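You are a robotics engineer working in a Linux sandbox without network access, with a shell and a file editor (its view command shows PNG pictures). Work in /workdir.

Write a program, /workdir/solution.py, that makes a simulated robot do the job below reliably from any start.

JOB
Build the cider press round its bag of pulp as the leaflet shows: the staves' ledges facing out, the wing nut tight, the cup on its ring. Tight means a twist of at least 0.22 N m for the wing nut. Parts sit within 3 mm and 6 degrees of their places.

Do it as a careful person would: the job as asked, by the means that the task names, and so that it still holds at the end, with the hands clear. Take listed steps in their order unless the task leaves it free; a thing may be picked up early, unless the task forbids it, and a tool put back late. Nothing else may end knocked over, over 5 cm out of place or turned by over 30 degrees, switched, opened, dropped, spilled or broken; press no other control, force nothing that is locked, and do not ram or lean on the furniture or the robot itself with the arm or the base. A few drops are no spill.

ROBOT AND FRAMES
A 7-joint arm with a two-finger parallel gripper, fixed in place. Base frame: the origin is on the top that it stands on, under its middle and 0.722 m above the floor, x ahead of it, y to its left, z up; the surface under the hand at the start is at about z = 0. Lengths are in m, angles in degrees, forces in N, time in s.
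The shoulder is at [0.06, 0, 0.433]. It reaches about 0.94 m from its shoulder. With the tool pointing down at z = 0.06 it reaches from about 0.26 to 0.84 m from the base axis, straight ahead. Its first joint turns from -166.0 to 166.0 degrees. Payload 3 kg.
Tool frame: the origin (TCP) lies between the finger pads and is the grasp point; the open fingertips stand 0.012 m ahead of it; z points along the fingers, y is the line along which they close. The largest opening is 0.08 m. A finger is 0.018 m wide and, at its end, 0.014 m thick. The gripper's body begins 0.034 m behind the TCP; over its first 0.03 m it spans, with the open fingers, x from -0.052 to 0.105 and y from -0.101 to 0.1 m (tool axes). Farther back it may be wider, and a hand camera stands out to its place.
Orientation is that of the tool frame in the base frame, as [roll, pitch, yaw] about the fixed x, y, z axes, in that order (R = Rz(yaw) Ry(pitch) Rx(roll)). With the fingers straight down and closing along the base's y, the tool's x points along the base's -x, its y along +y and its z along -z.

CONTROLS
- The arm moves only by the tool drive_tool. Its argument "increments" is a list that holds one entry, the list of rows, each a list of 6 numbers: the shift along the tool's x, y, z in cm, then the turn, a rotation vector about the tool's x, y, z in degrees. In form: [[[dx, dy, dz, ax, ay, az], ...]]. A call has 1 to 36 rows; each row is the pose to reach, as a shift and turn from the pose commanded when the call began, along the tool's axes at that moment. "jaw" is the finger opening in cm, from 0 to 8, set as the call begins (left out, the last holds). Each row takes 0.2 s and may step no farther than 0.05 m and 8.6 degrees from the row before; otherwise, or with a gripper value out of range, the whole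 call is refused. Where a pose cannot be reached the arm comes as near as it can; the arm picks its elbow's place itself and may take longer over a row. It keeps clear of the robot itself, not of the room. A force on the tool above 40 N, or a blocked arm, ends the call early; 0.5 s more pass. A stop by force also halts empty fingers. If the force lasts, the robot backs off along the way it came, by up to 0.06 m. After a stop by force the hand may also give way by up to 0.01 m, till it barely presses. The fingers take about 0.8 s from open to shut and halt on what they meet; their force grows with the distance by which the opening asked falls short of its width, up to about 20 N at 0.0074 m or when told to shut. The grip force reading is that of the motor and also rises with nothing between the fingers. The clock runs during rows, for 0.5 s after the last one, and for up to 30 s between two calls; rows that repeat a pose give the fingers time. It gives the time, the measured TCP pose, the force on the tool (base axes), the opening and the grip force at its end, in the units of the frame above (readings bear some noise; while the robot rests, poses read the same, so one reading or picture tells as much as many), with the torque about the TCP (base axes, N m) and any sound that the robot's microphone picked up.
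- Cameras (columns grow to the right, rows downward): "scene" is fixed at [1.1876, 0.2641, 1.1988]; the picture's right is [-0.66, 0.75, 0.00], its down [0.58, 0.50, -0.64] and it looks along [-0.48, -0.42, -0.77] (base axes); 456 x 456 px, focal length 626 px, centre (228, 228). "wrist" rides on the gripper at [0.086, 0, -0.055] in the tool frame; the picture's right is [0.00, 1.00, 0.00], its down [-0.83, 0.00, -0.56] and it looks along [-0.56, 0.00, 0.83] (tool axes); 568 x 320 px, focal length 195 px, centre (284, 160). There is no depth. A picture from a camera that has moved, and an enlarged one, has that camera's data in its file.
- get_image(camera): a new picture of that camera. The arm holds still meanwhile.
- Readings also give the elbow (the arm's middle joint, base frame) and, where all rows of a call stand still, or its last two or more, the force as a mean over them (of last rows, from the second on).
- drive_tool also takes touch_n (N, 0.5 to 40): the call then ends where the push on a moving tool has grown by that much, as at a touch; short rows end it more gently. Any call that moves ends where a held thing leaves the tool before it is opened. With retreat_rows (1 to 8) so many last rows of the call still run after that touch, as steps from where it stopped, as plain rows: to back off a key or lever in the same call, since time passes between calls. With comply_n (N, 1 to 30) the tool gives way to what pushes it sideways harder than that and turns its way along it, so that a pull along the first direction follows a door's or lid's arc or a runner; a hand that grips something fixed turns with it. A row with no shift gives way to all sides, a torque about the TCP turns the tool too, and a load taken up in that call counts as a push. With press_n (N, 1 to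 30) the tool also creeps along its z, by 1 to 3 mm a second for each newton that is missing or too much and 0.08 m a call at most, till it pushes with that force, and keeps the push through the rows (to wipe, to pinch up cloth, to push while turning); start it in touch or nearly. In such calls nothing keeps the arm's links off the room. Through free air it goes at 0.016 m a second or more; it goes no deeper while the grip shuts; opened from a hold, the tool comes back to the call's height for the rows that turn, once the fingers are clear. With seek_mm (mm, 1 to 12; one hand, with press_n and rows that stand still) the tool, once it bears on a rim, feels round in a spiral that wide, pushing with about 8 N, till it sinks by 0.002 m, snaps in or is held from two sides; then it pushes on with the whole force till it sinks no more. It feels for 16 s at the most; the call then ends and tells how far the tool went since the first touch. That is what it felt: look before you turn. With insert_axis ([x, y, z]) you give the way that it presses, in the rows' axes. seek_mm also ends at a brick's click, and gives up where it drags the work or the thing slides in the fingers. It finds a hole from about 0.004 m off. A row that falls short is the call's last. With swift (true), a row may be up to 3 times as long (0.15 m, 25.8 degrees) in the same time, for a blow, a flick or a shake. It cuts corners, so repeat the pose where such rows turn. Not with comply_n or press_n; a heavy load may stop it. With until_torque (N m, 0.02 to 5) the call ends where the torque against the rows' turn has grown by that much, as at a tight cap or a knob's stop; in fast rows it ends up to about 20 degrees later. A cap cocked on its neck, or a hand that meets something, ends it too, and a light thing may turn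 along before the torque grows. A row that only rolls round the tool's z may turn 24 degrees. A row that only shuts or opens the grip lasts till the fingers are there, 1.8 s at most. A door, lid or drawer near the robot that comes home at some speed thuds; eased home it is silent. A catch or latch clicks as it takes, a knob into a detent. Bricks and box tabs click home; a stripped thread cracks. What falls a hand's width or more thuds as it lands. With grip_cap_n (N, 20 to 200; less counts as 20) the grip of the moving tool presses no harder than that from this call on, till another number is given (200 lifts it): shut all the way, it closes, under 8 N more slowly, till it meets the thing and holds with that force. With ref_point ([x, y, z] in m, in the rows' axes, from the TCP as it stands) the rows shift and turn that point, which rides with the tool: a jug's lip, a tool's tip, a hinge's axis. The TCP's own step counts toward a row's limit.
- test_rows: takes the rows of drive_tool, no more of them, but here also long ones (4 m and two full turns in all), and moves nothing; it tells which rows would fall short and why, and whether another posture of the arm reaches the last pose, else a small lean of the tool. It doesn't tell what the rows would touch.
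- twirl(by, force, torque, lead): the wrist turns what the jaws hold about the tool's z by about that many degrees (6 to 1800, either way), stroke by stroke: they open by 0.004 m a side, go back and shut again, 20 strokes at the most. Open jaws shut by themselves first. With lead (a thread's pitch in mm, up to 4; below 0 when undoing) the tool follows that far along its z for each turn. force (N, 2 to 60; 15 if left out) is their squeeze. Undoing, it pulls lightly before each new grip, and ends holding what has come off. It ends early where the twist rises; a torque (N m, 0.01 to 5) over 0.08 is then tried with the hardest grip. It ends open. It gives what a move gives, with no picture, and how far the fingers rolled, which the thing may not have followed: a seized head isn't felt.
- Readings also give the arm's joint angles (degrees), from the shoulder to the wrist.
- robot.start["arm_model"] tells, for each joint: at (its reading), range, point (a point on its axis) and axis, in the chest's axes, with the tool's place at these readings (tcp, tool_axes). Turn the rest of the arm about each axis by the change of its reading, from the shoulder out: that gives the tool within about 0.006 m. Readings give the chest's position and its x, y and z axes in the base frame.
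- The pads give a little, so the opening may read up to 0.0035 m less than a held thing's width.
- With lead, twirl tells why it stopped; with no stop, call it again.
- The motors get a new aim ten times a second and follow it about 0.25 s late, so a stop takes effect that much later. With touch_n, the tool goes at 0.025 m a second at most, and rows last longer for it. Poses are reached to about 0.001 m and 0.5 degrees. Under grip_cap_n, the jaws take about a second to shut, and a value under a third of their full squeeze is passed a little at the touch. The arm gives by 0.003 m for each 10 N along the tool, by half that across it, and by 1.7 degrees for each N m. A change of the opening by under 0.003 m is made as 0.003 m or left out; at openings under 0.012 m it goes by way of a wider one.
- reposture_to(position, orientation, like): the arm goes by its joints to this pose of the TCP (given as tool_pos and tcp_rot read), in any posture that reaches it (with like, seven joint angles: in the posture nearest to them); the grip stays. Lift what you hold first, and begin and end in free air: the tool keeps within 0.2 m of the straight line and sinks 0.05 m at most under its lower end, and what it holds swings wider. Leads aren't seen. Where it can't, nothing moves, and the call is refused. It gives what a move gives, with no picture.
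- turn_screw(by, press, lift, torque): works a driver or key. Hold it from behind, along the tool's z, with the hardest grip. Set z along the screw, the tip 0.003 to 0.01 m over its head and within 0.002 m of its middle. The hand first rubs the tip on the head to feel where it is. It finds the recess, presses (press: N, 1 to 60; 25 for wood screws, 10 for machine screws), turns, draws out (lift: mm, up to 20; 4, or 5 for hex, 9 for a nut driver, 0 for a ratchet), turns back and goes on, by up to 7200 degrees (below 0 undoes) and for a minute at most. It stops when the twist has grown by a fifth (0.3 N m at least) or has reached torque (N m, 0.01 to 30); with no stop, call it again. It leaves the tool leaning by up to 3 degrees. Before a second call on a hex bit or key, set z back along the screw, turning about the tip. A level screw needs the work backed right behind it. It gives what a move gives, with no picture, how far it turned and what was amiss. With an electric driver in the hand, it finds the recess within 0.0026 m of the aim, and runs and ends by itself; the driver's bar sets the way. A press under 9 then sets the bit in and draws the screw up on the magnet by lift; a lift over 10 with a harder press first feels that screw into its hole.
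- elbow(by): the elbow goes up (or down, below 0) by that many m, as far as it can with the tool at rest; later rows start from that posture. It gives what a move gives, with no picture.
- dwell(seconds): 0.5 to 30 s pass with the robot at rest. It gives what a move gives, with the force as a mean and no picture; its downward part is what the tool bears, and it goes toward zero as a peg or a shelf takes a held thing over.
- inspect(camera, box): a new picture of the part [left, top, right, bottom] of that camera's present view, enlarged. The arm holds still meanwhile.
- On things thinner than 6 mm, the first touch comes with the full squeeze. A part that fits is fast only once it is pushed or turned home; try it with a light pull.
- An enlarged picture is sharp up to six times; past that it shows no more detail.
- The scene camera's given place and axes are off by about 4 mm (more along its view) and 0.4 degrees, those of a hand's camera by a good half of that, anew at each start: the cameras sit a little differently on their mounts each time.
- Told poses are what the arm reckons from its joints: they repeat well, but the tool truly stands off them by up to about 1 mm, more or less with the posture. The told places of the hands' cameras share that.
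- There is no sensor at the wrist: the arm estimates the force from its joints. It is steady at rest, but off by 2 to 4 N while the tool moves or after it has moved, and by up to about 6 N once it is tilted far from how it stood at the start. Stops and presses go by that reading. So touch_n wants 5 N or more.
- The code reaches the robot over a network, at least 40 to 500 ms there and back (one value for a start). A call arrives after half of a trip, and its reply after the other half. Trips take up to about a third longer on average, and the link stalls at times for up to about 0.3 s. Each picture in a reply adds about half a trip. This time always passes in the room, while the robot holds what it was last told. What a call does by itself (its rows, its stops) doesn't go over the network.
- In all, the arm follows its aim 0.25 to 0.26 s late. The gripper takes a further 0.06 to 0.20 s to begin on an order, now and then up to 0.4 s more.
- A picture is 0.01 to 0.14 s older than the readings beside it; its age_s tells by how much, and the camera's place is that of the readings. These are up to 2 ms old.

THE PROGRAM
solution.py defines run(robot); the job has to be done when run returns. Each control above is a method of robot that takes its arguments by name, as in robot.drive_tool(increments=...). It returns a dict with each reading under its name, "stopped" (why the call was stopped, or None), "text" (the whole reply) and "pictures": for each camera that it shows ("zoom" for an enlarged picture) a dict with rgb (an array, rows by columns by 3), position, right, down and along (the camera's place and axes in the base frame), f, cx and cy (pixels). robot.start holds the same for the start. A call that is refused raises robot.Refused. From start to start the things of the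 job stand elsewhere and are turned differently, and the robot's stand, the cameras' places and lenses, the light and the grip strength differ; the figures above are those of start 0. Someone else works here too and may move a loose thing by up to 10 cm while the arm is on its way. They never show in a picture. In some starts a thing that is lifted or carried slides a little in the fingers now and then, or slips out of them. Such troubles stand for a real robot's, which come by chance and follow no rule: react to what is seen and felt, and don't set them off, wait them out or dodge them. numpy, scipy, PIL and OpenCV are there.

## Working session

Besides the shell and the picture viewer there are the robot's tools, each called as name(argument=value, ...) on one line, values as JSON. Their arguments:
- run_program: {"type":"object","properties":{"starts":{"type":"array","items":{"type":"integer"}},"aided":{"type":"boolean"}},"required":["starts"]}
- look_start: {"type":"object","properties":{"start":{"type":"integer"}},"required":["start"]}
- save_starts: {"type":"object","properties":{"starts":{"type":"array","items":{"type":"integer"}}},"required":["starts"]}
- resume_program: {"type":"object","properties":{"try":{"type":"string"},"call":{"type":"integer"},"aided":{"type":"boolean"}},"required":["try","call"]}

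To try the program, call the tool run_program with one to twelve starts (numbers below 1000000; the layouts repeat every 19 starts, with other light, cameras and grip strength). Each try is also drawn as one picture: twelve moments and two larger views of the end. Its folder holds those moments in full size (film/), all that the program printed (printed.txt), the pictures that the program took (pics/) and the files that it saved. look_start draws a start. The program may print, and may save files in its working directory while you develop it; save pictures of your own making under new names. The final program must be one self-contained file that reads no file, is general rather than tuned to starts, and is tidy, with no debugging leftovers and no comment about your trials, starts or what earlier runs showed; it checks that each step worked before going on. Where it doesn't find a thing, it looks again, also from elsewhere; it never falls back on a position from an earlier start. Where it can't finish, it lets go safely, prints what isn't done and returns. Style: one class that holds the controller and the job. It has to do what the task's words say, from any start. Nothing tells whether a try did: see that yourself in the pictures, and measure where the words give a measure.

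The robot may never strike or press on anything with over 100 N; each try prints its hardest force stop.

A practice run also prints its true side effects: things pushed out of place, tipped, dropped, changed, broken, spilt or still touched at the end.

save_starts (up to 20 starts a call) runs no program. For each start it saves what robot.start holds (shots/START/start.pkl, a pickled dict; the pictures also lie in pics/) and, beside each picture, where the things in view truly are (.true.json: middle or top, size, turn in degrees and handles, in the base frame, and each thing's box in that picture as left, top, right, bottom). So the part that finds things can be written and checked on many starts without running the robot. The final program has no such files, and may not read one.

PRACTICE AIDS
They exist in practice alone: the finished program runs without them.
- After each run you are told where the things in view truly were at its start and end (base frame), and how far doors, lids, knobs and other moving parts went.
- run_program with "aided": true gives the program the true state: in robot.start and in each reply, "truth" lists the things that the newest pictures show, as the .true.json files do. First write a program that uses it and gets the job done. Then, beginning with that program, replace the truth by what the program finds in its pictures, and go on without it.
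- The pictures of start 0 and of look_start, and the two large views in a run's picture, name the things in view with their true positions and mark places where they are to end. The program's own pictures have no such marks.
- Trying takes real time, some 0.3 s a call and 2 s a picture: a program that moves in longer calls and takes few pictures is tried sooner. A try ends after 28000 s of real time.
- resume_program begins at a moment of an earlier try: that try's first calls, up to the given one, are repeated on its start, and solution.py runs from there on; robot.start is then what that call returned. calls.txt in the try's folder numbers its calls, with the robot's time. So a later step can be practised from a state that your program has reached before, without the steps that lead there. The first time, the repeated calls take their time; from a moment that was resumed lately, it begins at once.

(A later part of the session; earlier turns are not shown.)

```bash
cd /workdir && sed -n 235,425p runs/019_start30/log.txt | grep -v "\[view\|swing off\|stand moved" | cut -c1-190 | head -70
```

```text
    round stave [0.58 0.41 0.01] [0.0007, 0.22] 0.86 68.06
    likeness [0.82, 0.6]
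  confirm stave [437.1 375.9   0. ][  0.    0.  -59.4] moved [0.0008, 0.14] support 0.82 49.35
    likeness [0.9, 0.68]
  confirm stave [437.  375.9   0. ][  0.    0.  -59.4] moved [0.0001, 0.0297] support 0.9 102.48
  feel None short [0.54 0.26 0.3 ] force [ 1.  -0.7 -0.2]
  gripped 0.0315 0.0318 41.3 [ 1.2 -0.6 -0.2]
  held stave change [ -0.14  -0.21   0.     3.47 -10.06   0.12] support [0.85] 35.43 0.0315
  drop seat caution 1.0 room 0.0023 [   6.   31.    5.  120.   -1.   38. -168.]
  held stave change [ 1.    0.16  0.38  0.02  9.46 -2.01] support [0.85] 35.56 0.0315
  held stave change [-0.16  0.02 -0.13 -0.96  2.04  2.87] support [0.84] 35.58 0.0315
  line up [-0.25  0.68  0.58] [ 0.21  0.06 -0.06]
  held stave change [ 0.14  0.18  0.01 -1.25 -0.43  8.23] support [0.83] 35.58 0.0315
  line up [ 0.1   0.65 -0.66] [ 0.25  0.05 -0.5 ]
  held stave change [-0.36 -0.11 -0.08 -0.49 -1.22 -2.06] support [0.85] 35.55 0.0315
  line up [ 0.22  0.15 -0.03] [-0.11 -0.18 -0.08]
  feel stopped in row 12: TOUCH short [ 0.02 -0.   19.83] force [ 0.9  0.  -0.2]
  seated? [ 0.14  0.16 15.83]
  held stave change [-0.01 -0.11  0.05  0.54 -4.01 -7.85] support [0.85] 35.51 0.0315
  line up [-0.51  0.11 -0.2 ] [0.24 0.14 0.35]
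  held stave change [-0.15 -0.07 -0.09 -0.8   1.1  -5.23] support [0.85] 35.52 0.0315
  line up [0.26 0.52 0.51] [ 0.16 -0.42  0.62]
  feel stopped in row 11: TOUCH short [ 0.7  -0.02 20.37] force [0.8 0.7 0.7]
  seated? [ 0.48  0.41 16.37]
  held stave change [ 0.21  0.02  0.08 -0.64  0.85  2.78] support [0.84] 31.01 0.0314
  line up [-0.24  0.28 -0.23] [ 0.31 -0.34  0.06]
  feel stopped in row 10: TOUCH short [ 0.63 -0.52 19.79] force [0.6 0.  1.2]
  seated? [-0.14 -0.17 15.79]
  held stave change [ 0.12  0.08  0.03 -0.92  0.25  5.35] support [0.83] 31.02 0.0314
  line up [-0.61  0.41  0.29] [ 0.25 -0.14 -0.27]
  held stave change [ -0.2   -0.2   -0.07   1.25  -1.59 -16.87] support [0.84] 31.0 0.0314
  line up [ 0.08 -0.02 -0.57] [-0.3   0.1   0.68]
  feel stopped in row 11: TOUCH short [-0.03  0.24 19.59] force [-0.4  1.5  2.2]
  seated? [-0.15  0.39 15.59]
  held stave change [ 0.44  0.06  0.16 -0.99  3.76  2.37] support [0.83] 31.04 0.0314
  line up [-0.19 -0.17 -0.48] [ 0.13 -0.61 -0.26]
  feel stopped in row 11: TOUCH short [ 0.59 -0.01 19.13] force [ 1.2 -0.1  1.1]
  seated? [ 0.13 -0.55 15.13]
Setback: the stave would not go home.
  drop seat caution 1.0 room 0.004 [   7.   31.    3.  119.    0.   39. -168.]
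  held stave change [ 0.09  0.03 -0.07 -3.18 -7.81  3.21] support [0.82] 30.99 0.0314
  held stave change [-0.44 -0.1  -0.03  1.56 -2.98 -6.52] support [0.84] 30.94 0.0314
  line up [0.07 0.27 0.1 ] [-0.14  0.11  0.53]
  feel stopped in row 10: TOUCH short [-0.1  -0.56 19.81] force [1.1 0.1 1.1]
  seated? [ 0.13 -0.02 15.81]
  held stave change [ 0.07 -0.04 -0.01 -0.62  0.7  -2.39] support [0.84] 30.95 0.0314
  line up [0.13 1.12 0.13] [ 0.38 -0.32 -0.28]
  held stave change [-0.27 -0.01 -0.05 -0.1  -2.6  -0.1 ] support [0.84] 30.92 0.0314
  line up [ 0.54 -0.33 -0.01] [-0.11 -0.03  0.27]
  held stave change [ 0.26  0.04  0.06 -0.11  2.52  1.65] support [0.84] 30.95 0.0314
  line up [-0.13  0.46  0.03] [-0.12 -0.19 -0.38]
  feel stopped in row 11: TOUCH short [ 0.36 -0.54 19.85] force [1.1 0.8 1.9]
  seated? [ 0.01 -0.03 15.85]
  held stave change [-0.18 -0.12 -0.02  0.11 -2.99 -7.04] support [0.84] 30.92 0.0314
  line up [0.66 0.63 0.26] [0.39 0.06 0.69]
  held stave change [ 0.13  0.08  0.02 -0.3   1.6   3.53] support [0.84] 30.94 0.0314
  line up [-0.52 -0.18  0.18] [-0.08  0.01 -0.65]
  feel stopped in row 11: TOUCH short [ 0.52 -0.42 19.63] force [ 1.  -0.4  1. ]
  seated? [-0.08 -0.15 15.63]
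  held stave change [-0.13 -0.05 -0.03  0.12 -1.41 -3.1 ] support [0.83] 30.92 0.0314
  line up [0.33 0.68 0.  ] [-0.22 -0.07  0.23]
  held stave change [-0.07  0.02 -0.02 -0.34 -0.71  2.75] support [0.83] 30.91 0.0314
  line up [0.15 0.25 0.13] [ 0.3  -0.19 -0.47]
  feel stopped in row 11: TOUCH short [ 0.1  -0.13 19.84] force [1.5 0.2 0.7]
  seated? [-0.33 -0.72 15.84]
  held stave change [-0.13  0.01 -0.05 -0.89 -1.22  0.6 ] support [0.83] 30.9 0.0314
  line up [-0.35 -0.17 -0.12] [ 0.059  -0.0909  0.0584]
  feel stopped in row 11: TOUCH short [-0.55  0.33 19.45] force [-0.6  1.1  0.6]
  seated? [-0.51 -0.16 15.45]
Setback: the stave would not go home.
```

```bash
cd /workdir && export OMP_NUM_THREADS=1 OPENBLAS_NUM_THREADS=1 && sed -n 180,200p runs/019_start24/log.txt | cut -c1-150; sed -n 366,380p runs/019_start24/log.txt | cut -c1-150; echo; sed -n 243,262p runs/019_start30/log.txt | cut -c1-150;  sed -n 367,400p runs/019_start30/log.txt | cut -c1-150
```

```text
  feel None short [-0.24 -0.68  0.47] force [-1.7 -1.5  1.5]
  gripped 0.0313 0.0318 31.8 [-1.6 -1.4  1.6]
  held stave change [ 2.2  -0.09 -0.26  1.31 13.8   0.83] support [0.81] 28.71 0.0313
   [view 55]
  drop seat caution 1.0 room 0.008 [ 58.  71. -47. 146.  63.   1.  54.]
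  held stave change [-0.3  -0.14 -0.07  1.74 22.56 -0.2 ] support [0.83] 28.63 0.0313
   [view 56]
  stand moved [ 0.55  0.6  -0.24  0.94 -2.41 -1.95] support 0.86 169.6
   [view 57]
  held stave change [  0.95  -0.07   0.18  -1.74 -28.16  -2.24] support [0.82] 28.74 0.0313
   [view 58]
  stand moved [-0.1   0.19  0.04  1.02  1.23 -1.34] support 0.78 128.5
   [view 59]
  line up [-0.2  -2.03 -0.29] [-1.83  0.07 -0.07]
  held stave change [-0.36 -0.08  0.02 -1.69  6.58 -1.83] support [0.82] 28.72 0.0313
   [view 60]
  stand moved [-0.4   0.41  0.57  1.43 -0.66  3.1 ] support 0.79 127.33
   [view 61]
  line up [ 0.2  -0.35 -0.1 ] [ 0.5   0.29 -0.02]
  feel stopped in row 9: TOUCH short [ 0.03 -0.2  21.79] force [-2.7 -1.6  1.8]
  seated? [ 0.45 -1.01 17.79]
   [view 119]
  line up [0.65 0.61 0.65] [ 0.12 -0.04 -0.01]
  held stave change [ 0.1   0.01  0.06 -0.64 -4.21 -0.17] support [0.82] 28.7 0.0313
   [view 120]
  stand moved [-0.09  0.37  0.11  0.04 -0.15  0.51] support 0.81 129.98
   [view 121]
  line up [-0.15 -0.46 -0.28] [-0.12  0.03 -0.03]
  feel stopped in row 26: TOUCH short [ 0.47 -1.14  4.53] force [-1.7 -2.7  0.3]
  seated? [ 0.31 -1.54  0.53]
  stand moved [ 0.42 -0.81 -0.3  -0.44  1.39 -0.39] support 0.87 232.45
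   [view 122]
   [view 123]
  in seat [  0.3 -58.6  65.7][ -0.1   0.1 -89.7] [0.002, 0.36] [0.87, 0.71] 43.57
## state 4 time 551.9 cpu 41
== 552 stave seat [ 486.3 -118.9    6.5][-103.  -90.    0.] grip [11.5  0.  72. ][180.  50.   0.] [ 31.  50. -25. 126. -37.  29. -30.] [ -97.   36.   

  gripped 0.0315 0.0318 41.3 [ 1.2 -0.6 -0.2]
  held stave change [ -0.14  -0.21   0.     3.47 -10.06   0.12] support [0.85] 35.43 0.0315
   [view 70]
  drop seat caution 1.0 room 0.0023 [   6.   31.    5.  120.   -1.   38. -168.]
  held stave change [ 1.    0.16  0.38  0.02  9.46 -2.01] support [0.85] 35.56 0.0315
   [view 71]
  stand moved [-0.15 -0.17 -0.75 -1.03  1.4   1.33] support 0.86 294.12
   [view 72]
  held stave change [-0.16  0.02 -0.13 -0.96  2.04  2.87] support [0.84] 35.58 0.0315
   [view 73]
  stand moved [-0.21 -0.34  0.44 -0.9   0.59 -0.07] support 0.89 267.32
   [view 74]
  line up [-0.25  0.68  0.58] [ 0.21  0.06 -0.06]
  held stave change [ 0.14  0.18  0.01 -1.25 -0.43  8.23] support [0.83] 35.58 0.0315
   [view 75]
  stand moved [-0.11  0.29  0.2   0.78  0.79 -0.67] support 0.89 267.54
   [view 76]
  line up [ 0.1   0.65 -0.66] [ 0.25  0.05 -0.5 ]
  held stave change [-0.36 -0.11 -0.08 -0.49 -1.22 -2.06] support [0.85] 35.55 0.0315
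   [view 77]
Setback: the stave would not go home.
  drop seat caution 1.0 room 0.0033 [   9.   31.    2.  120.    1.   38. -168.]
  held stave change [ 0.61  0.1   0.17 -0.86  2.49  5.26] support [0.84] 30.94 0.0314
   [view 111]
  stand moved [ 0.23 -0.02 -0.46  0.62 -1.49  0.11] support 0.86 312.57
   [view 112]
  held stave change [-0.35 -0.05 -0.09 -0.12 -1.02 -1.21] support [0.84] 30.92 0.0314
   [view 113]
  stand moved [-0.32 -0.13  0.4  -1.05  1.    1.17] support 0.88 267.18
   [view 114]
  line up [0.9  0.17 0.02] [ 0.21 -0.09 -0.26]
  held stave change [ 0.04  0.06 -0.01 -0.7   0.96  5.26] support [0.84] 30.93 0.0314
   [view 115]
  stand moved [ 0.1   0.15  0.01  0.66  0.59 -0.71] support 0.9 270.21
   [view 116]
  line up [-0.3  -0.43  0.06] [-0.26 -0.05 -0.04]
  feel stopped in row 27: TOUCH short [-0.1   0.06  3.84] force [-0.2  0.9  1.6]
  seated? [-0.44  0.03 -0.16]
  stand moved [-0.01  0.27 -0.44  0.06 -0.1   0.54] support 0.88 297.5
   [view 117]
   [view 118]
  in seat [-43.6  43.5  66.7][ -0.   -0.2 134.3] [0.0011, 0.75] [0.76, 0.49] 41.18
## state 6 time 625.0 cpu 42
== 625 stave stage [577.8 407.1   6.5][-117.8   90.     0. ] grip [-9.5  0.  70. ][180. -60.   0.] [ 82.  82. -45.  72.  25.  55. 108.] [ 81.  61. -23
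   swing off 6.08 [  18.   -3.   -8.  117.    1.   75. -168.] [  24.   -3.  -14.  116.    1.   75. -168.] None
    likeness [0.83, 0.76, 0.36, 0.47]
  confirm stave [578.  406.    6.5][-117.7   90.     0. ] moved [0.0011, 0.0824] support 0.83 38.87
   [view 119]
    likeness [0.49, 0.52, 0.37, 0.27]
  confirm stave [578.3 405.6   6.5][-117.7   90.     0. ] moved [0.0005, 0.0039] support 0.49 76.95
   [view 120]
Setback: a part was not where it had been.
   swing off 3.79 [ 20.  -0.  15. 147. -40.   2. -94.] [ 17.  -1.  18. 147. -37.   2. -96.] None
stave [0.86] []
```

```bash
cd /workdir && export OMP_NUM_THREADS=1 OPENBLAS_NUM_THREADS=1 && python3 dev/t_views.py 019_start24 2 1.4 60 61 -60 123 && cp pics/views.png pics/a.png && python3 dev/t_views.py 019_start30 2 1.4 77 78 -77 118
```

```text
(no output)
```

View /workdir/pics/a.png

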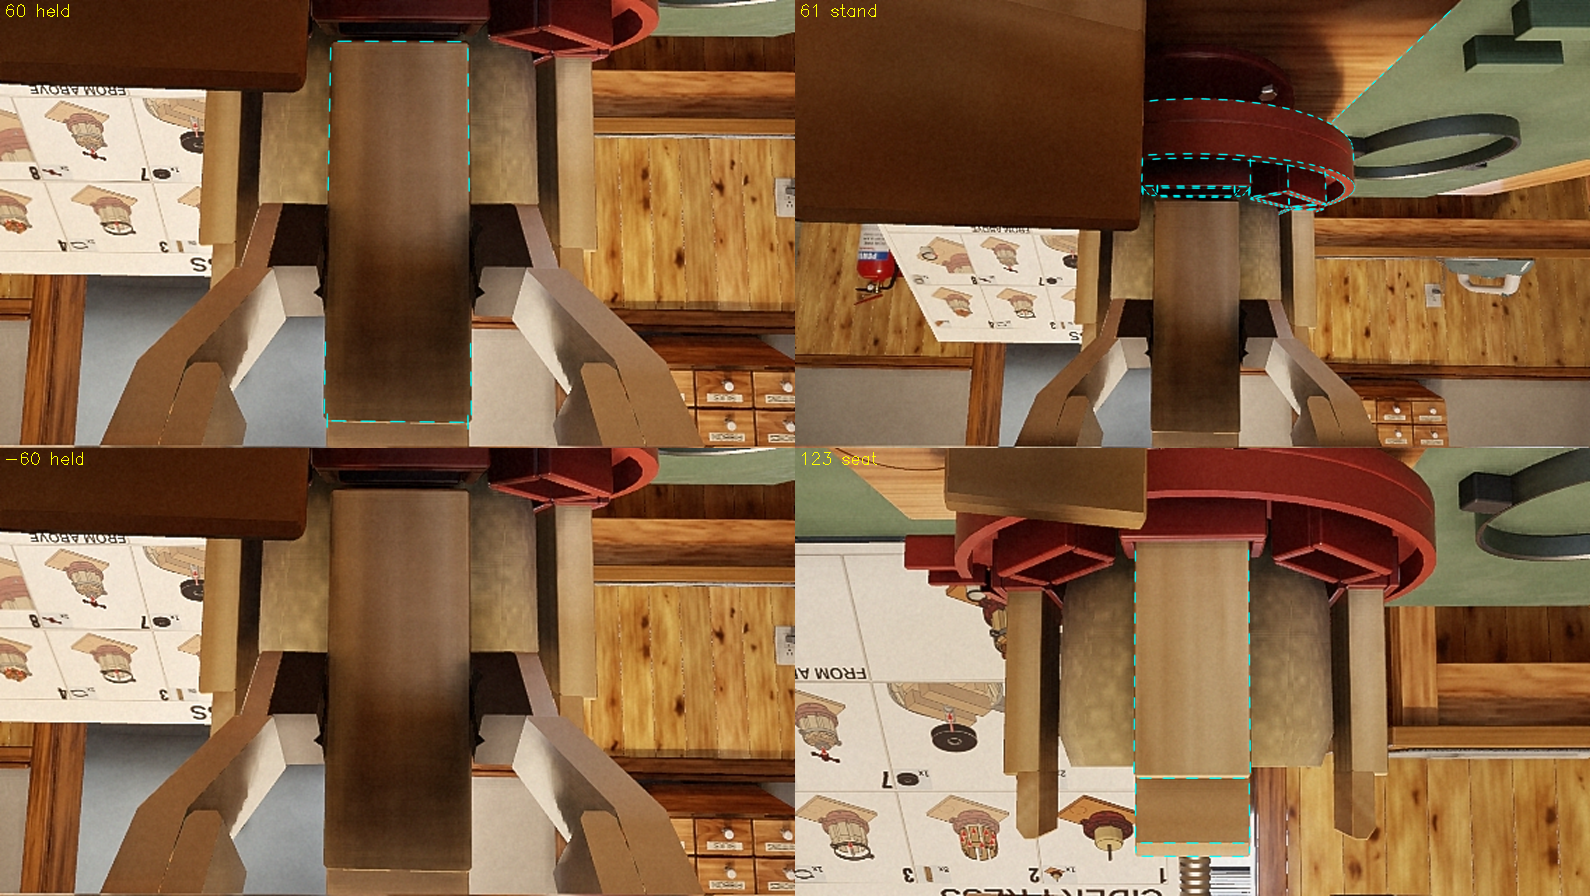

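View /workdir/pics/views.png

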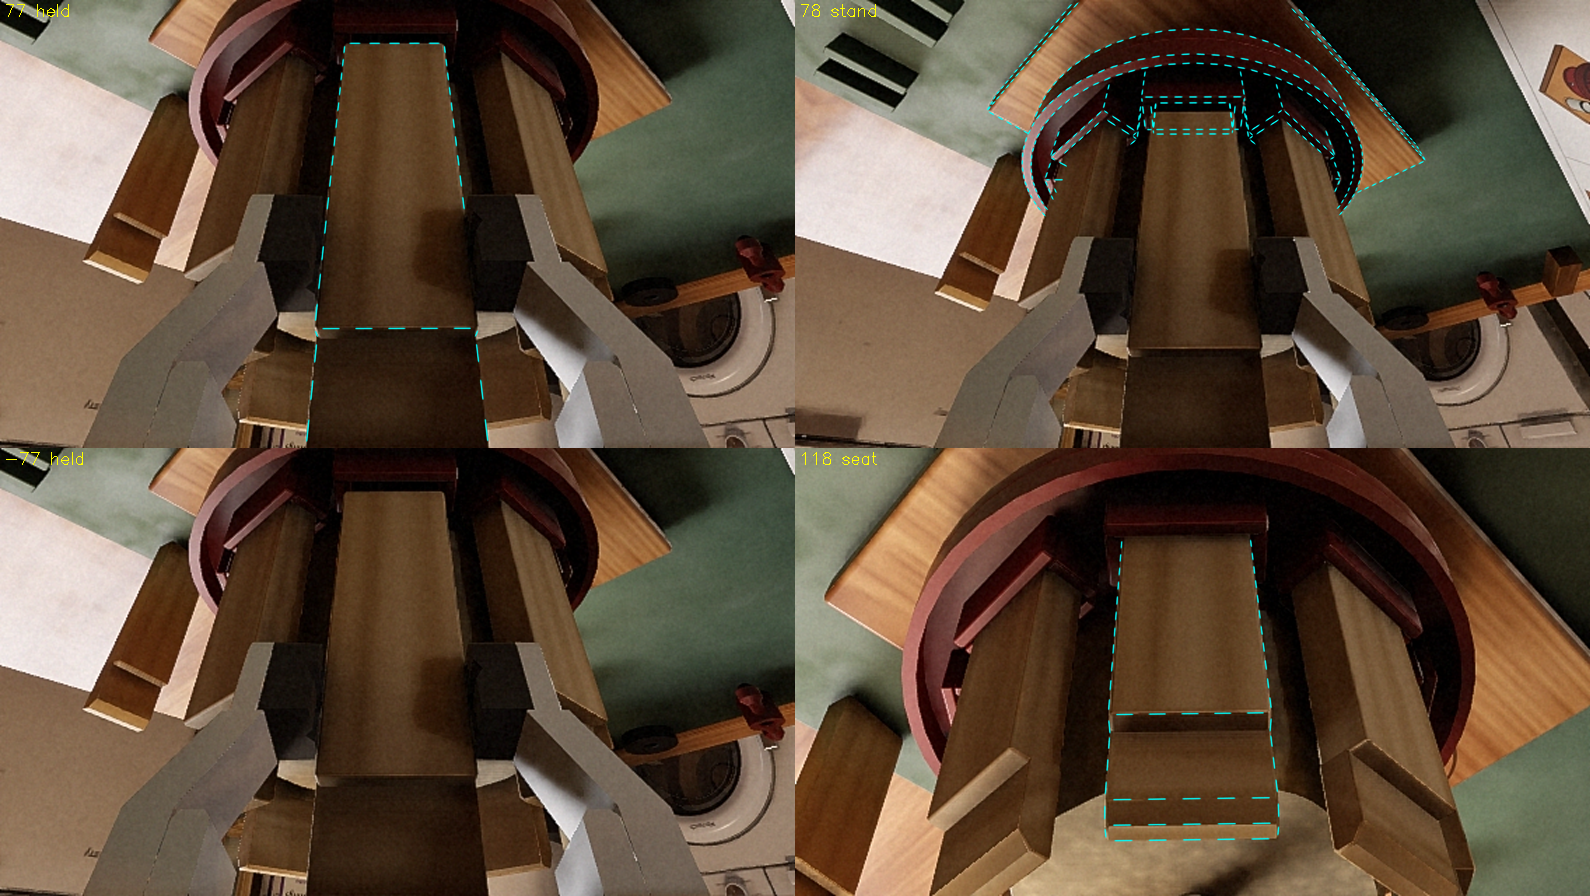

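```bash
cd /workdir && sed -n 636,760p runs/019_start21/log.txt | grep -v "\[view\|swing off\|stand moved" | cut -c1-190 | head -70
```

```text
  line up [-0.76  0.33  0.21] [-0.46 -0.74 -0.16]
  held disc change [ 0.   -0.01  0.03  0.81  1.3   0.76] support [0.76] 37.64 0.0556
  line up [-0.18 -0.06 -0.5 ] [ 0.08 -0.03 -0.23]
  feel stopped in row 10: TOUCH short [ 1.34  0.33 30.95] force [-1.4  1.1  0.7]
  seated? [-0.66  0.6  26.95]
  held disc change [ 0.26 -0.23 -0.11 36.01 45.37  0.22] support [0.8] 35.91 0.0556
  line up [-0.97 -0.68  0.36] [-0.99 -3.16  0.35]
  held disc change [-0.05  0.1  -0.05  0.89  1.97  0.48] support [0.79] 36.93 0.0556
  line up [-0.35  0.25 -0.19] [ 0.42 -0.03 -0.1 ]
  feel stopped in row 10: TOUCH short [ 1.31 -0.59 30.48] force [ 1.3 -0.5  1.4]
  seated? [-0.35 -0.69 26.48]
Setback: the disc would not go home.
  drop seat caution 0.6 room 0.0028 [-26.  51.  84. 153. -71.  50. -42.]
  held disc change [ 0.11 -0.11 -0.06  9.89 15.89 -0.07] support [0.78] 35.61 0.0556
  held disc change [-0.05  0.04 -0.02  1.09  0.6   0.23] support [0.79] 35.59 0.0556
  line up [0.02 0.23 0.43] [0.11 0.14 0.04]
  feel stopped in row 20: TOUCH short [ 2.68  0.06 19.71] force [ 4.6 -2.2 -0.1]
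  seated? [ 1.36  0.36 15.71]
  held disc change [ 0.   -0.01 -0.01  4.02  5.64 -0.13] support [0.78] 35.5 0.0556
  line up [-1.93  0.11 -0.14] [-0.04 -0.25  0.09]
  held disc change [ 0.01  0.    0.02 -0.4   0.38 -0.18] support [0.77] 35.5 0.0556
  line up [ 0.31 -0.1   0.25] [-0.02 -0.24  0.02]
  feel stopped in row 11: TOUCH short [ 1.27 -0.03 30.28] force [-0.1  0.4  2.4]
  seated? [ 0.12 -0.04 26.28]
  held disc change [ 0.12 -0.08 -0.05 16.91 19.97 -0.  ] support [0.8] 35.13 0.0556
  line up [-1.25 -0.18  0.28] [-0.73 -0.93  0.01]
  held disc change [-0.07  0.02 -0.05 -0.31  0.66 -0.14] support [0.8] 35.13 0.0556
  line up [ 0.14  0.03 -0.26] [ 0.28 -0.38  0.01]
  feel stopped in row 11: TOUCH short [ 0.95  0.3  30.25] force [ 0.  -1.  -0.6]
  seated? [-0.03  0.65 26.25]
  held disc change [ 0.29 -0.22 -0.12 37.65 47.09 -0.85] support [0.82] 34.26 0.0556
  line up [-0.93 -0.72 -0.47] [-1.19 -2.83  0.  ]
  held disc change [-0.18  0.1  -0.08  0.67  2.   -1.21] support [0.8] 34.23 0.0556
  line up [ 0.04 -0.35  0.61] [ 0.14 -0.07  0.18]
  feel stopped in row 11: TOUCH short [ 1.48  0.16 30.82] force [ 1.9 -0.4  1.9]
  seated? [-0.39  0.03 26.82]
  held disc change [ 0.12 -0.11 -0.1  21.06 27.33 -1.75] support [0.82] 33.74 0.0556
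  line up [-0.53  0.11  0.11] [-0.5  -2.11  0.17]
  held disc change [ 0.01 -0.    0.02  0.79  0.18 -0.42] support [0.81] 33.74 0.0556
  line up [-0.67 -0.54 -0.37] [-0.06  0.41 -0.36]
  held disc change [ 0.01 -0.01 -0.01 -1.05 -0.16 -1.16] support [0.81] 33.74 0.0556
  line up [ 0.35 -0.06 -0.01] [ 0.17 -0.26  0.29]
  feel stopped in row 11: TOUCH short [ 0.78  0.63 30.19] force [-0.1  0.2 -0.7]
  seated? [-0.26  0.17 26.19]
Setback: the disc would not go home.
  drop seat caution 0.6 room 0.0027 [-29.  56.  82. 153. -68.  48. -48.]
  held disc change [ 0.32 -0.26 -0.21 57.81 73.83 -4.21] support [0.81] 32.5 0.0556
Setback: the disc slid in the fingers.
  drop seat caution 0.3 room 0.0027 [ -31.   -7.  102.  155.   50.   33. -132.]
refused [ 17.2  57.5 106.1 107.3  -7.9  76.9 -88.9] [   4.17  -22.08   66.1   154.14   53.62   50.38 -132.  ] 2
  held disc change [-0.05  0.01  0.02  0.68 -0.06 -0.13] support [0.77] 32.5 0.0556
  held disc change [ 0.04 -0.01  0.01  0.63 -0.48 -0.28] support [0.76] 32.5 0.0556
  line up [ 0.24 -0.01  0.18] [-0.08  0.18  0.  ]
  feel stopped in row 10: TOUCH short [ 0.78  0.59 30.78] force [ 0.6 -1.4  0.1]
  seated? [-0.35  0.73 26.78]
  held disc change [ 0.11 -0.1  -0.08 22.44 28.68 -1.98] support [0.79] 31.95 0.0556
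  line up [-1.1  -0.29 -0.13] [-0.34 -2.11  0.04]
  held disc change [-0.11  0.11 -0.04 -0.45  0.16 -1.16] support [0.8] 31.94 0.0556
  line up [0.15 0.15 0.28] [ 0.01 -0.12  0.08]
  feel stopped in row 11: TOUCH short [ 1.44  0.01 30.14] force [ 0.  -0.1  0.1]
  seated? [ 0.26  0.29 26.14]
  held disc change [ 0.06 -0.06 -0.05  9.89 13.98 -2.01] support [0.78] 32.73 0.0556
  line up [-1.01 -0.46  0.2 ] [-0.68 -0.78  0.19]
  held disc change [-0.07  0.03 -0.02  0.42 -1.94  0.79] support [0.81] 32.74 0.0556
```

```bash
cd /workdir && cat > /tmp/st.py <<'EOF'
import re,glob,numpy as np
np.set_printoptions(suppress=True,linewidth=200,precision=1)
rows=[]
for f in sorted(glob.glob('runs/019*/log.txt')):
    txt=open(f).read()
    for blk in re.split(r'\n== ',txt)[1:]:
        h=blk.split('\n')[0]
        if ' seat ' not in h or 'Setback' in blk.split('seated?')[0] or 'seated?' not in blk: continue
        name=re.match(r'\d+ (.*) seat',h).group(1)
        pre=blk.split('seated?')[0]
        ch=[np.array(m.split(),float) for m in re.findall(r'held .* change \[(.*?)\]',pre)]
        seated=[np.array(m.split(),float) for m in re.findall(r'seated\? \[(.*?)\]',blk)]
        ins=re.findall(r'in seat (\[.*?\]\[.*?\]) (\[.*?\]|None)',blk)
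        rows.append((name,f[9:16],re.search(r'grip (\[.*?\]\[.*?\])',h).group(1),ch[0],np.sum(ch,0),[s[2] for s in seated],ins[:1]))
for n in ('stave','hoop','half plate','block','disc','wing nut','cup'):
    R=[r for r in rows if r[0]==n]
    print(n,len(R),'first mean',np.mean([r[3] for r in R],0),'sd',np.std([r[3] for r in R],0),'\n    sum mean',np.mean([r[4] for r in R],0),'sd',np.std([r[4] for r in R],0),'blocked',sum(len(r[5])>1 for r in R))
for r in rows:
    if len(r[5])>1: print(r[:3],r[3],r[4],np.array(r[5]))
EOF
python3 /tmp/st.py
```

```text
stave 89 first mean [ 0.4  0.   0.1 -0.2 -2.9 -1.5] sd [1.  0.6 0.6 4.7 8.4 7. ] 
    sum mean [0.4 0.  0.1 0.4 1.6 0.4] sd [1.2 0.7 0.6 4.5 8.8 7.2] blocked 17
hoop 9 first mean [-0.2  0.1  0.3 -1.   2.3  1.9] sd [ 1.   0.4  0.5  2.9 20.1  4.2] 
    sum mean [-0.2 -0.2  1.4  0.1 17.3  2.9] sd [ 2.   0.8  2.   2.6 47.3  3.1] blocked 0
half plate 17 first mean [-0.1 -0.1  0.2 -1.1  4.5 -0.3] sd [ 0.4  0.8  0.3 12.   4.3  5. ] 
    sum mean [-0.   0.   0.1  5.9  8.9 -2.7] sd [ 0.4  1.1  0.6 27.1  7.8  6.2] blocked 1
block 15 first mean [ 0.3 -0.1  0.8 -0.2  1.3  0.3] sd [ 1.2  0.4  0.6  0.9 18.8  4.8] 
    sum mean [ 0.4 -0.2  1.   0.3 -2.5  1.3] sd [1.4 0.5 0.5 1.6 6.8 4. ] blocked 0
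disc 8 first mean [ 0.5 -0.2 -0.1  0.9  1.4 -0.2] sd [0.5 0.5 0.3 1.7 2.2 0.3] 
    sum mean [ 0.5 -0.2 -0.2 -0.7  0.5 -0.1] sd [0.4 0.6 0.4 1.8 3.5 1.8] blocked 2
wing nut 7 first mean [ 0.3 -0.2  0.1  0.2  1.6  2.3] sd [0.5 0.3 0.2 1.1 2.4 3. ] 
    sum mean [ 0.1 -0.2 -0.2  0.5  4.4  1.8] sd [0.5 0.3 0.2 2.4 5.  3.2] blocked 0
cup 5 first mean [  0.2   0.1  -0.8 -12.5   4.1  -5.6] sd [ 0.8  0.9  0.5 16.   7.7  5. ] 
    sum mean [ -0.2   0.4  -1.8 -24.   23.7 -10.4] sd [ 1.   0.9  0.2 32.1 20.8 11.3] blocked 0
('stave', 'start19', '[ 1.5  0.  90. ][180.  20.   0.]') [ 1.1  0.7 -1.  -3.2 23.2 -9.5] [ 3.5  0.6 -0.5 -2.2 48.3  2.6] [3.  1.9]
('stave', 'start21', '[ 1.5  0.  90. ][180.  40.   0.]') [  0.3  -0.2   0.5  -5.7 -42.6  -2.9] [ 2.8 -0.8 -0.2  3.2  3.7 -5.7] [16.8 16.6  0.3]
('stave', 'start21', '[11.5  0.  72. ][180.  10.   0.]') [  1.8   0.    0.   -5.4   2.8 -13.8] [ 0.7  0.4 -0.4 -2.7 -1.   0.3] [15.9 -0.1]
('disc', 'start21', '[ 0.   0.  13.5][180.   0. -40.]') [ 0.9  0.2 -0.3  2.6 -0.1 -0.4] [ 0.9  0.5 -0.5 -0.8 -2.7  1.3] [26.2 27.4 26.3 26.9 26.5 15.7 26.3 26.2 26.8 26.2 26.8 26.1 26.6 26.9 25.9]
('stave', 'start22', '[ 1.5  0.  97. ][180.  40.   0.]') [ -0.3   0.4   0.5   3.5 -11.1  -5. ] [ -0.5   0.2   0.6   4.5  -7.5 -29.3] [16.6  0.4]
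('stave', 'start22', '[10.  0. 72.][180.  10.   0.]') [ 2.3 -1.   1.1  6.   2.7  6. ] [  1.1  -1.2   0.7 -16.7   6.9  10.6] [15.9  1. ]
('disc', 'start22', '[ 0.  0. 15.][180.  10. -40.]') [ 0.6 -0.9  0.   3.4  4.6  0.4] [ 0.7 -1.1  0.1 -2.2 -3.   3.2] [10.7  2.3]
('stave', 'start23', '[10.  0. 72.][180.  10.   0.]') [  0.1   1.2   0.2 -13.2  -5.7 -15.2] [-0.4  1.4 -0.  -5.8  1.2  0.5] [16.  16.3 16.8  0.3]
('half plate', 'start23', '[26. 20. 33.][-180.  -20.  -90.]') [-0.4  0.7  0.5  2.4  6.7  2.5] [ -0.3   2.1  -0.2 -43.8   1.1  -5. ] [25.7  1. ]
('stave', 'start24', '[ 1.5  0.  90. ][180.  20.   0.]') [-0.1  0.1  0.2 -3.3 -9.2  5.4] [ 0.5  0.2  0.3  3.  -6.1 14.4] [15.9  0.2]
('stave', 'start24', '[ 9.5  0.  50. ][180.  50.   0.]') [ 2.2 -0.1 -0.3  1.3 13.8  0.8] [ 2.5 -0.4 -0.1 -0.4 14.8 -3.4] [17.8 18.2 18.6 16.3 16.  18.1 17.9 18.3 17.9 18.2 17.4  0.5]
('stave', 'start25', '[ 7.  0. 90.][180.   0.   0.]') [ 0.8  0.2 -0.  -0.1  0.9 -1.1] [ 0.7  0.2 -0.1 -1.2  4.8 -2.6] [16.1 16.4  0.5]
('stave', 'start26', '[ 7.  0. 90.][180.   0.   0.]') [ 0.6 -0.7  0.1 -0.8  3.8  3.5] [ 0.1 -0.8 -0.1  3.   0.2 -6.2] [15.8  0.2]
('stave', 'start26', '[ 1.5  0.  90. ][180.  20.   0.]') [-0.6 -0.1 -0.   0.8 -6.6  2.6] [-0.2 -0.   0.2  4.1 -2.   1.2] [16.  16.5 16.8 16.2  0.3]
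('stave', 'start28', '[11.5  0.  78. ][180.  50.   0.]') [ -0.1  -0.5   2.1  10.4 -18.5  15. ] [ 0.3 -0.6  1.5  6.1  3.9 16. ] [16.5  0.6]
('stave', 'start28', '[10.  0. 72.][180.  10.   0.]') [0.  0.1 0.4 1.3 4.  3. ] [-0.2 -0.1  0.3  1.8  9.1 -8.5] [15.6 15.3  0. ]
('stave', 'start29', '[ 8.5  0.  72. ][180.  20.   0.]') [ 0.3 -0.5  0.3 -1.5  1.6 -0.2] [ 0.4 -0.7  0.4 -5.5  6.  -4.7] [15.5 -0. ]
('stave', 'start29', '[11.5  0.  72. ][180.  10.   0.]') [ 1.3 -0.4  0.7  2.9 -2.6 -0.5] [ 1.  -0.3  0.5  3.  -2.1  2. ] [15.8 15.5 16.1 -0.1]
('stave', 'start30', '[ 8.5  0.  72. ][180.  10.   0.]') [ 2.5 -0.1  1.  -3.3  1.1 -5.2] [ 2.2  0.2  0.4  4.5  3.7 -4.1] [15.7 15.6 15.9 -0.5]
('stave', 'start30', '[11.5  0.  72. ][180.  10.   0.]') [ -0.1  -0.2   0.    3.5 -10.1   0.1] [ 0.5  0.   0.2  0.8 -0.2  7.2] [15.8 16.4 15.8 15.6 15.1 15.8 15.8 15.6 15.8 15.4 -0.2]
```

```bash
cd /workdir && cat >> /tmp/st.py <<'EOF'
print()
for r in rows:
    if r[0] in('block','cup','half plate','hoop'): print(r[0],r[1],r[2],r[3],r[4],np.array(r[5]),r[6][0][0] if r[6] else '')
EOF
python3 /tmp/st.py | tail -46 | sort | cut -c1-230
```

```text
block start21 [-34.   0.  21.][180. -30.   0.] [ -0.8  -0.3   0.8  -0.7 -15.1   1.6] [ -0.9  -0.6   0.4   0.  -13.1  -0.4] [0.3] [ -0.2  18.7 173.9][ -0.1  -0.  179.5]
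block start21 [34.  0. 21.][180.  30.   0.] [ 2.  -0.1 -0.2 -0.8  0.1 -1.3] [ 2.  -0.1 -0.1  1.7 -4.3  1.7] [-0.1] [  0.  -19.3 173.5][  0.1   0.3 179.7]
block start22 [-26.   0.  15.][-180.    0. -180.] [-1.9 -0.7  0.7 -0.8 -7.4 -7.6] [-1.8 -1.   1.  -3.3 -1.4 -0.7] [0.2] [ -1.2  19.2 174.3][ 0.1  0.4 -0.3]
block start22 [34.  0. 21.][-180.  -10. -180.] [ 0.2 -0.5  2.   0.1 59.3  2.8] [-0.  -0.3  1.4  1.3  0.3  7.1] [-0.4] [  0.3 -20.2 174.4][  -0.     0.3 -179.7]
block start23 [-34.   0.  18.][180. -20.   0.] [ 0.4  0.1  0.9  1.7 -1.4 -6.9] [ 0.2  0.1  0.8  0.3 -6.9 -2.5] [-0.3] [  0.5  19.5 173.5][   0.1    0.2 -179.3]
block start23 [34.  0. 18.][-180.  -30. -180.] [-0.2  0.6  0.9  0.8 17.2  2.1] [-0.4  0.7  1.4  1.4 10.9  5.2] [-0.8] [  0.1 -18.3 173. ][0.2 0.2 0.3]
block start24 [-20.   0.  18.][180. -10.   0.] [ -0.6  -0.4  -0.6  -0.2 -25.4   8.2] [-0.3 -0.4  1.  -0.8  1.8  4.6] [-1.2] [ -0.3  19.3 173.6][ 0.2 -0.3  0.1]
block start24 [-26.   0.  15.][180.   0.   0.] [  0.2  -0.1   1.4   0.2 -17.9   2.2] [ 0.2 -0.2  1.1  0.7 -6.6  2.4] [-1.6] [  0.4 -18.3 174.2][0.1 0.2 0.2]
block start26 [-20.   0.  18.][180. -10.   0.] [  0.3  -0.3   1.5  -0.7 -10.9   3.9] [ 0.3 -0.4  1.1  0.3  0.3  2.4] [-1.1] [  0.   19.2 173.4][-0.2 -0.2 -0.1]
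block start26 [20.  0. 18.][180.  10.   0.] [ 2.7 -0.3  0.9  0.4  2.7  7. ] [ 4.  -0.3  1.6  4.  -4.   6.2] [-1.5] [ -1.8 -19.5 172.6][  -0.3   -0.4 -179.7]
block start28 [20.  0. 18.][180.  10.   0.] [ 1.9 -0.7  0.  -0.9  2.5 -4.3] [ 2.3 -0.8  0.2  0.2  1.9 -6.2] [-1.] [ -1.5 -18.  172.7][ -0.2  -0.3 179.7]
block start29 [-20.   0.  15.][-180.   10. -180.] [-0.1 -0.   1.1  1.2  2.6  0.5] [ 0.3 -0.1  1.   0.7  1.8  3.2] [-1.1] [  1.9  19.5 172.8][  -0.1    0.4 -179.8]
block start29 [-34.   0.  21.][180. -30.   0.] [-0.8  0.9  0.9 -0.9 -0.4  5.5] [ -0.7   1.1   1.8   0.4 -16.9   4.6] [-1.1] [ -0.3 -18.9 173. ][ 0.2 -0.2 -0.2]
block start30 [20.  0. 18.][-180.  -10. -180.] [ 0.9 -0.2  1.1 -0.5 11.8 -5.4] [ 0.9 -0.4  1.1 -1.2  5.8 -4.7] [-1.5] [ -0.4  19.5 173. ][  0.2   0.1 179.9]
block start30 [34.  0. 18.][-180.  -30. -180.] [-0.   0.1  1.1 -1.6  1.8 -4.2] [-0.1  0.2  1.4 -1.4 -6.5 -3.5] [-1.2] [  0.9 -19.1 172.8][  -0.3    0.2 -179.9]
cup start24 [ 0.  0. 26.][-180.   30. -100.] [ -0.6  -0.8  -1.7 -23.8   7.9  -5. ] [ -1.5  -1.1  -1.6 -20.4  -3.5 -16.1] [0.7] [119.5   0.3  19.6][  0.6  -0.3 129.5]
cup start26 [18.8 14.1 37. ][180. -10. 130.] [  0.3   1.   -0.2 -16.8  16.4 -14.7] [  1.    0.2  -2.1 -41.7  49.9 -30. ] [-0.4] [116.   -0.2  19.5][-1.1 -0.1 15.1]
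cup start28 [ 0.  0. 26.][-180.   40. -160.] [ 1.2  0.9 -0.9  7.8 -2.4 -4.6] [ 1.   1.  -1.7 -3.2 24.7 -4.2] [0.7] [116.9  -1.1  19. ][  -0.1   -0.2 -165.5]
cup start29 [ 0.  0. 26.][180.  30. 160.] [ 0.9  0.7 -0.8  4.  -5.5 -4.5] [-0.4  1.6 -2.1 19.4 43.  -1.5] [2.3] [119.2  -0.5  21.7][   0.1    0.1 -149.6]
cup start30 [ 0.  0. 26.][-180.   30. -100.] [ -0.9  -1.   -0.5 -33.8   4.3   0.6] [ -0.9   0.3  -1.6 -74.2   4.5  -0.3] [2.4] [116.6  -0.2  18.7][ -1.8   0.1 114.4]
half plate start21 [ 26. -20.  33.][-180.   20.  -90.] [ 0.9 -2.2 -0.4 12.1 -0.5  3.3] [ 1.1 -1.8 -0.   8.3  0.5  8.2] [0.2] [  1.8  -0.2 146.7][ 0.3 -0.5  0.9]
half plate start21 [26.  20.  34.5][180.  20.  90.] [-0.3 -0.1 -0.  -1.7  1.3 -8.9] [ -0.2  -0.8  -0.2  -6.3  10.7 -10.4] [-0.5] [  0.2  -0.6 146.2][ -0.7   0.1 179.4]
half plate start22 [ 26.  -20.   34.5][180. -20.  90.] [ -0.2  -0.5   0.6 -33.8  13.4   3. ] [  0.1  -0.5   0.4 -42.1  32.7   5.3] [-1.6] [  1.5  -0.3 147.1][0.2 0.2 0.1]
half plate start22 [26. 20. 33.][-180.  -20.  -90.] [ 0.4  0.5  0.3 19.5  4.6 -5.7] [ 0.4  0.4 -0.3 37.4  5.8 -5.8] [-2.1] [  0.7  -0.5 146.1][  -0.3    0.  -179.6]
half plate start23 [26.  20.  34.5][-180.  -20.  -90.] [-0.3  1.1 -0.1 -2.7  4.2 -3.1] [-0.6  1.5 -0.5  5.9  9.6  8. ] [-0.3] [ -0.2   0.5 147.6][-0.2 -0.1  0.3]
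half plate start23 [26. 20. 33.][-180.  -20.  -90.] [-0.4  0.7  0.5  2.4  6.7  2.5] [ -0.3   2.1  -0.2 -43.8   1.1  -5. ] [25.7  1. ] [ -0.3  -1.4 146.8][  0.   -0.4 178.9]
half plate start24 [ 26.  -20.   34.5][-180.   20.  -90.] [-0.2 -0.1  0.6  2.3 -2.1  1. ] [-0.2 -0.4  0.3 39.9  2.4 -6.5] [0.1] [  0.4   0.3 146.4][ 0.3  0.  -0. ]
half plate start24 [ 26. -20.  33.][180. -20.  90.] [-0.2 -0.5  0.3 -5.3 11.3 -4.4] [-0.  -0.6 -0.1 -0.4  8.3 -1. ] [0.3] [ -1.5   0.3 146.3][  -0.2   -0.3 -179.9]
half plate start26 [26.  20.  34.5][180.  20.  90.] [-0.5 -0.  -0.  -6.1  7.   1.9] [ -0.6   0.4   0.6   2.2   6.5 -13.8] [-0.9] [ -1.3  -1.  145.9][ -0.6  -0.6 179.1]
half plate start26 [26. 22. 33.][-180.  -50.  -90.] [ 0.  -0.  -0.4  5.9  7.2 -3.1] [ 0.  -0.1 -1.2 -2.8 16.5 -3.5] [1.1] [  0.6  -0.  146.7][ 0.3 -0.2 -0. ]
half plate start27 [26.  20.  34.5][180.  20.  90.] [-0.4  0.9  0.2 -4.2  5.8 -1.3] [-0.5  0.5  0.1 -0.6 13.4 -3.4] [-0.3] [  1.2   0.2 145.4][-0.6 -0.8 -0.5]
half plate start28 [ 26. -20.  33.][180. -20.  90.] [ 0.7  0.1  0.5 -9.8 -2.6 -9.7] [  0.6   0.2   0.4   6.4  -1.3 -11.2] [-0.3] [  1.5   0.  147.3][-0.2 -0.2 -0.3]
half plate start28 [26.  20.  34.5][180.  20.  90.] [-0.3  0.6 -0.3 -0.6  4.8  1.8] [-0.3  0.  -0.6 -6.5 15.8 -3.6] [-0.3] [ -1.4  -0.1 145.9][  -0.3   -0.6 -179.9]
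half plate start29 [26.  20.  34.5][180.  20.  90.] [  0.1  -0.5   0.4 -14.8   4.1  -1.6] [ 0.2  1.1  1.7  7.  10.3 -4.7] [-0.5] [  1.4  -0.6 145.2][-0.5 -0.6 -0.8]
half plate start29 [26. 20. 33.][-180.  -20.  -90.] [-0.5  0.5  0.7 18.7  7.3  7.5] [-0.3  1.4 -0.  16.9 10.2  4.2] [-0.1] [ -1.7  -0.8 146.5][  0.2  -0.6 179.9]
half plate start30 [ 26. -20.  33.][-180.   20.  -90.] [ 0.5 -1.   0.3 -0.2 -0.7  9.1] [ 0.5 -1.4  0.5 76.   1.8  1.3] [-0.6] [  1.2   1.1 145.4][ 0.4 -0.1  0.3]
half plate start30 [26.  20.  34.5][180.  20.  90.] [-0.1 -1.4  0.4 -0.6  4.8  2.5] [-0.1 -1.7  0.5  2.5  7.1 -4.4] [-0.7] [ -1.5  -0.3 145.9][ -0.5  -0.6 179.7]
hoop start20 [-83.   0.  17.][180. -20.   0.] [ 0.3 -0.   1.2 -4.8 31.7  3.3] [ 2.7 -0.8  4.7 -1.2 69.5  9.3] [-3.4] [ -1.6  -0.3 143.4][ 0.1 -0.6  0.3]
hoop start21 [-83.   0.  17.][180.  10. 180.] [-0.3  0.  -0.2  3.2  3.   1.1] [-0.1 -0.5 -0.4 -0.7  1.8  4. ] [0.4] [  1.3  -0.2 147.9][-0.8  0.4 -0.1]
hoop start22 [83.  0. 17.][180.  10.   0.] [ 0.1  0.   0.6  0.3 -1.2  1.5] [-0.5  0.2  0.3  1.3 48.9  0. ] [1.1] [  1.2  -0.3 150.4][  -0.     0.2 -179.5]
hoop start23 [83.  0. 17.][-180.  -20. -180.] [ -1.    0.2   0.3  -5.5 -24.3  -3.9] [ -3.5   0.4   4.4   6.  -68.3   4.9] [-3.1] [ -0.5   1.7 147. ][ 0.6  1.5 -0.2]
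hoop start26 [83.  0. 17.][180.  10.   0.] [ 0.  -0.4  0.   2.9 -0.1 12.3] [-0.5 -1.4 -0.2 -2.3  2.8  4.2] [0.7] [  0.6  -0.9 148.8][   0.     0.4 -179.7]
hoop start27 [83.  0. 17.][180.  10.   0.] [-1.5  0.  -0.3 -3.3 -0.2  0.4] [-1.5 -0.1 -0.3 -3.3  0.5  0.9] [0.9] [ -0.2   0.3 149.6][ -0.    0.5 180. ]
hoop start28 [80.  0. 17.][180.  10.   0.] [ 1.6  0.1 -0.2  0.6 14.5  0.5] [ 0.9  0.1 -0.1  0.2 73.1 -1.7] [0.4] [ -0.1   0.1 148.9][  -0.2    0.4 -179.8]
hoop start29 [-83.   0.  17.][180. -20.   0.] [ 0.9  1.   0.7 -0.9 29.1  3.5] [ 2.9  1.3  3.7 -0.7 64.7  0.5] [-3.3] [  1.2   2.1 146.5][ 0.4 -1.   1.5]
hoop start30 [-80.   0.  17.][180. -10. 180.] [ -1.8  -0.1   0.6  -1.5 -32.2  -1.4] [ -2.1  -0.7   0.8   1.5 -37.2   4.2] [-2.4] [ -1.3   1.1 146.6][ 1.3 -0.1  0.2]
```

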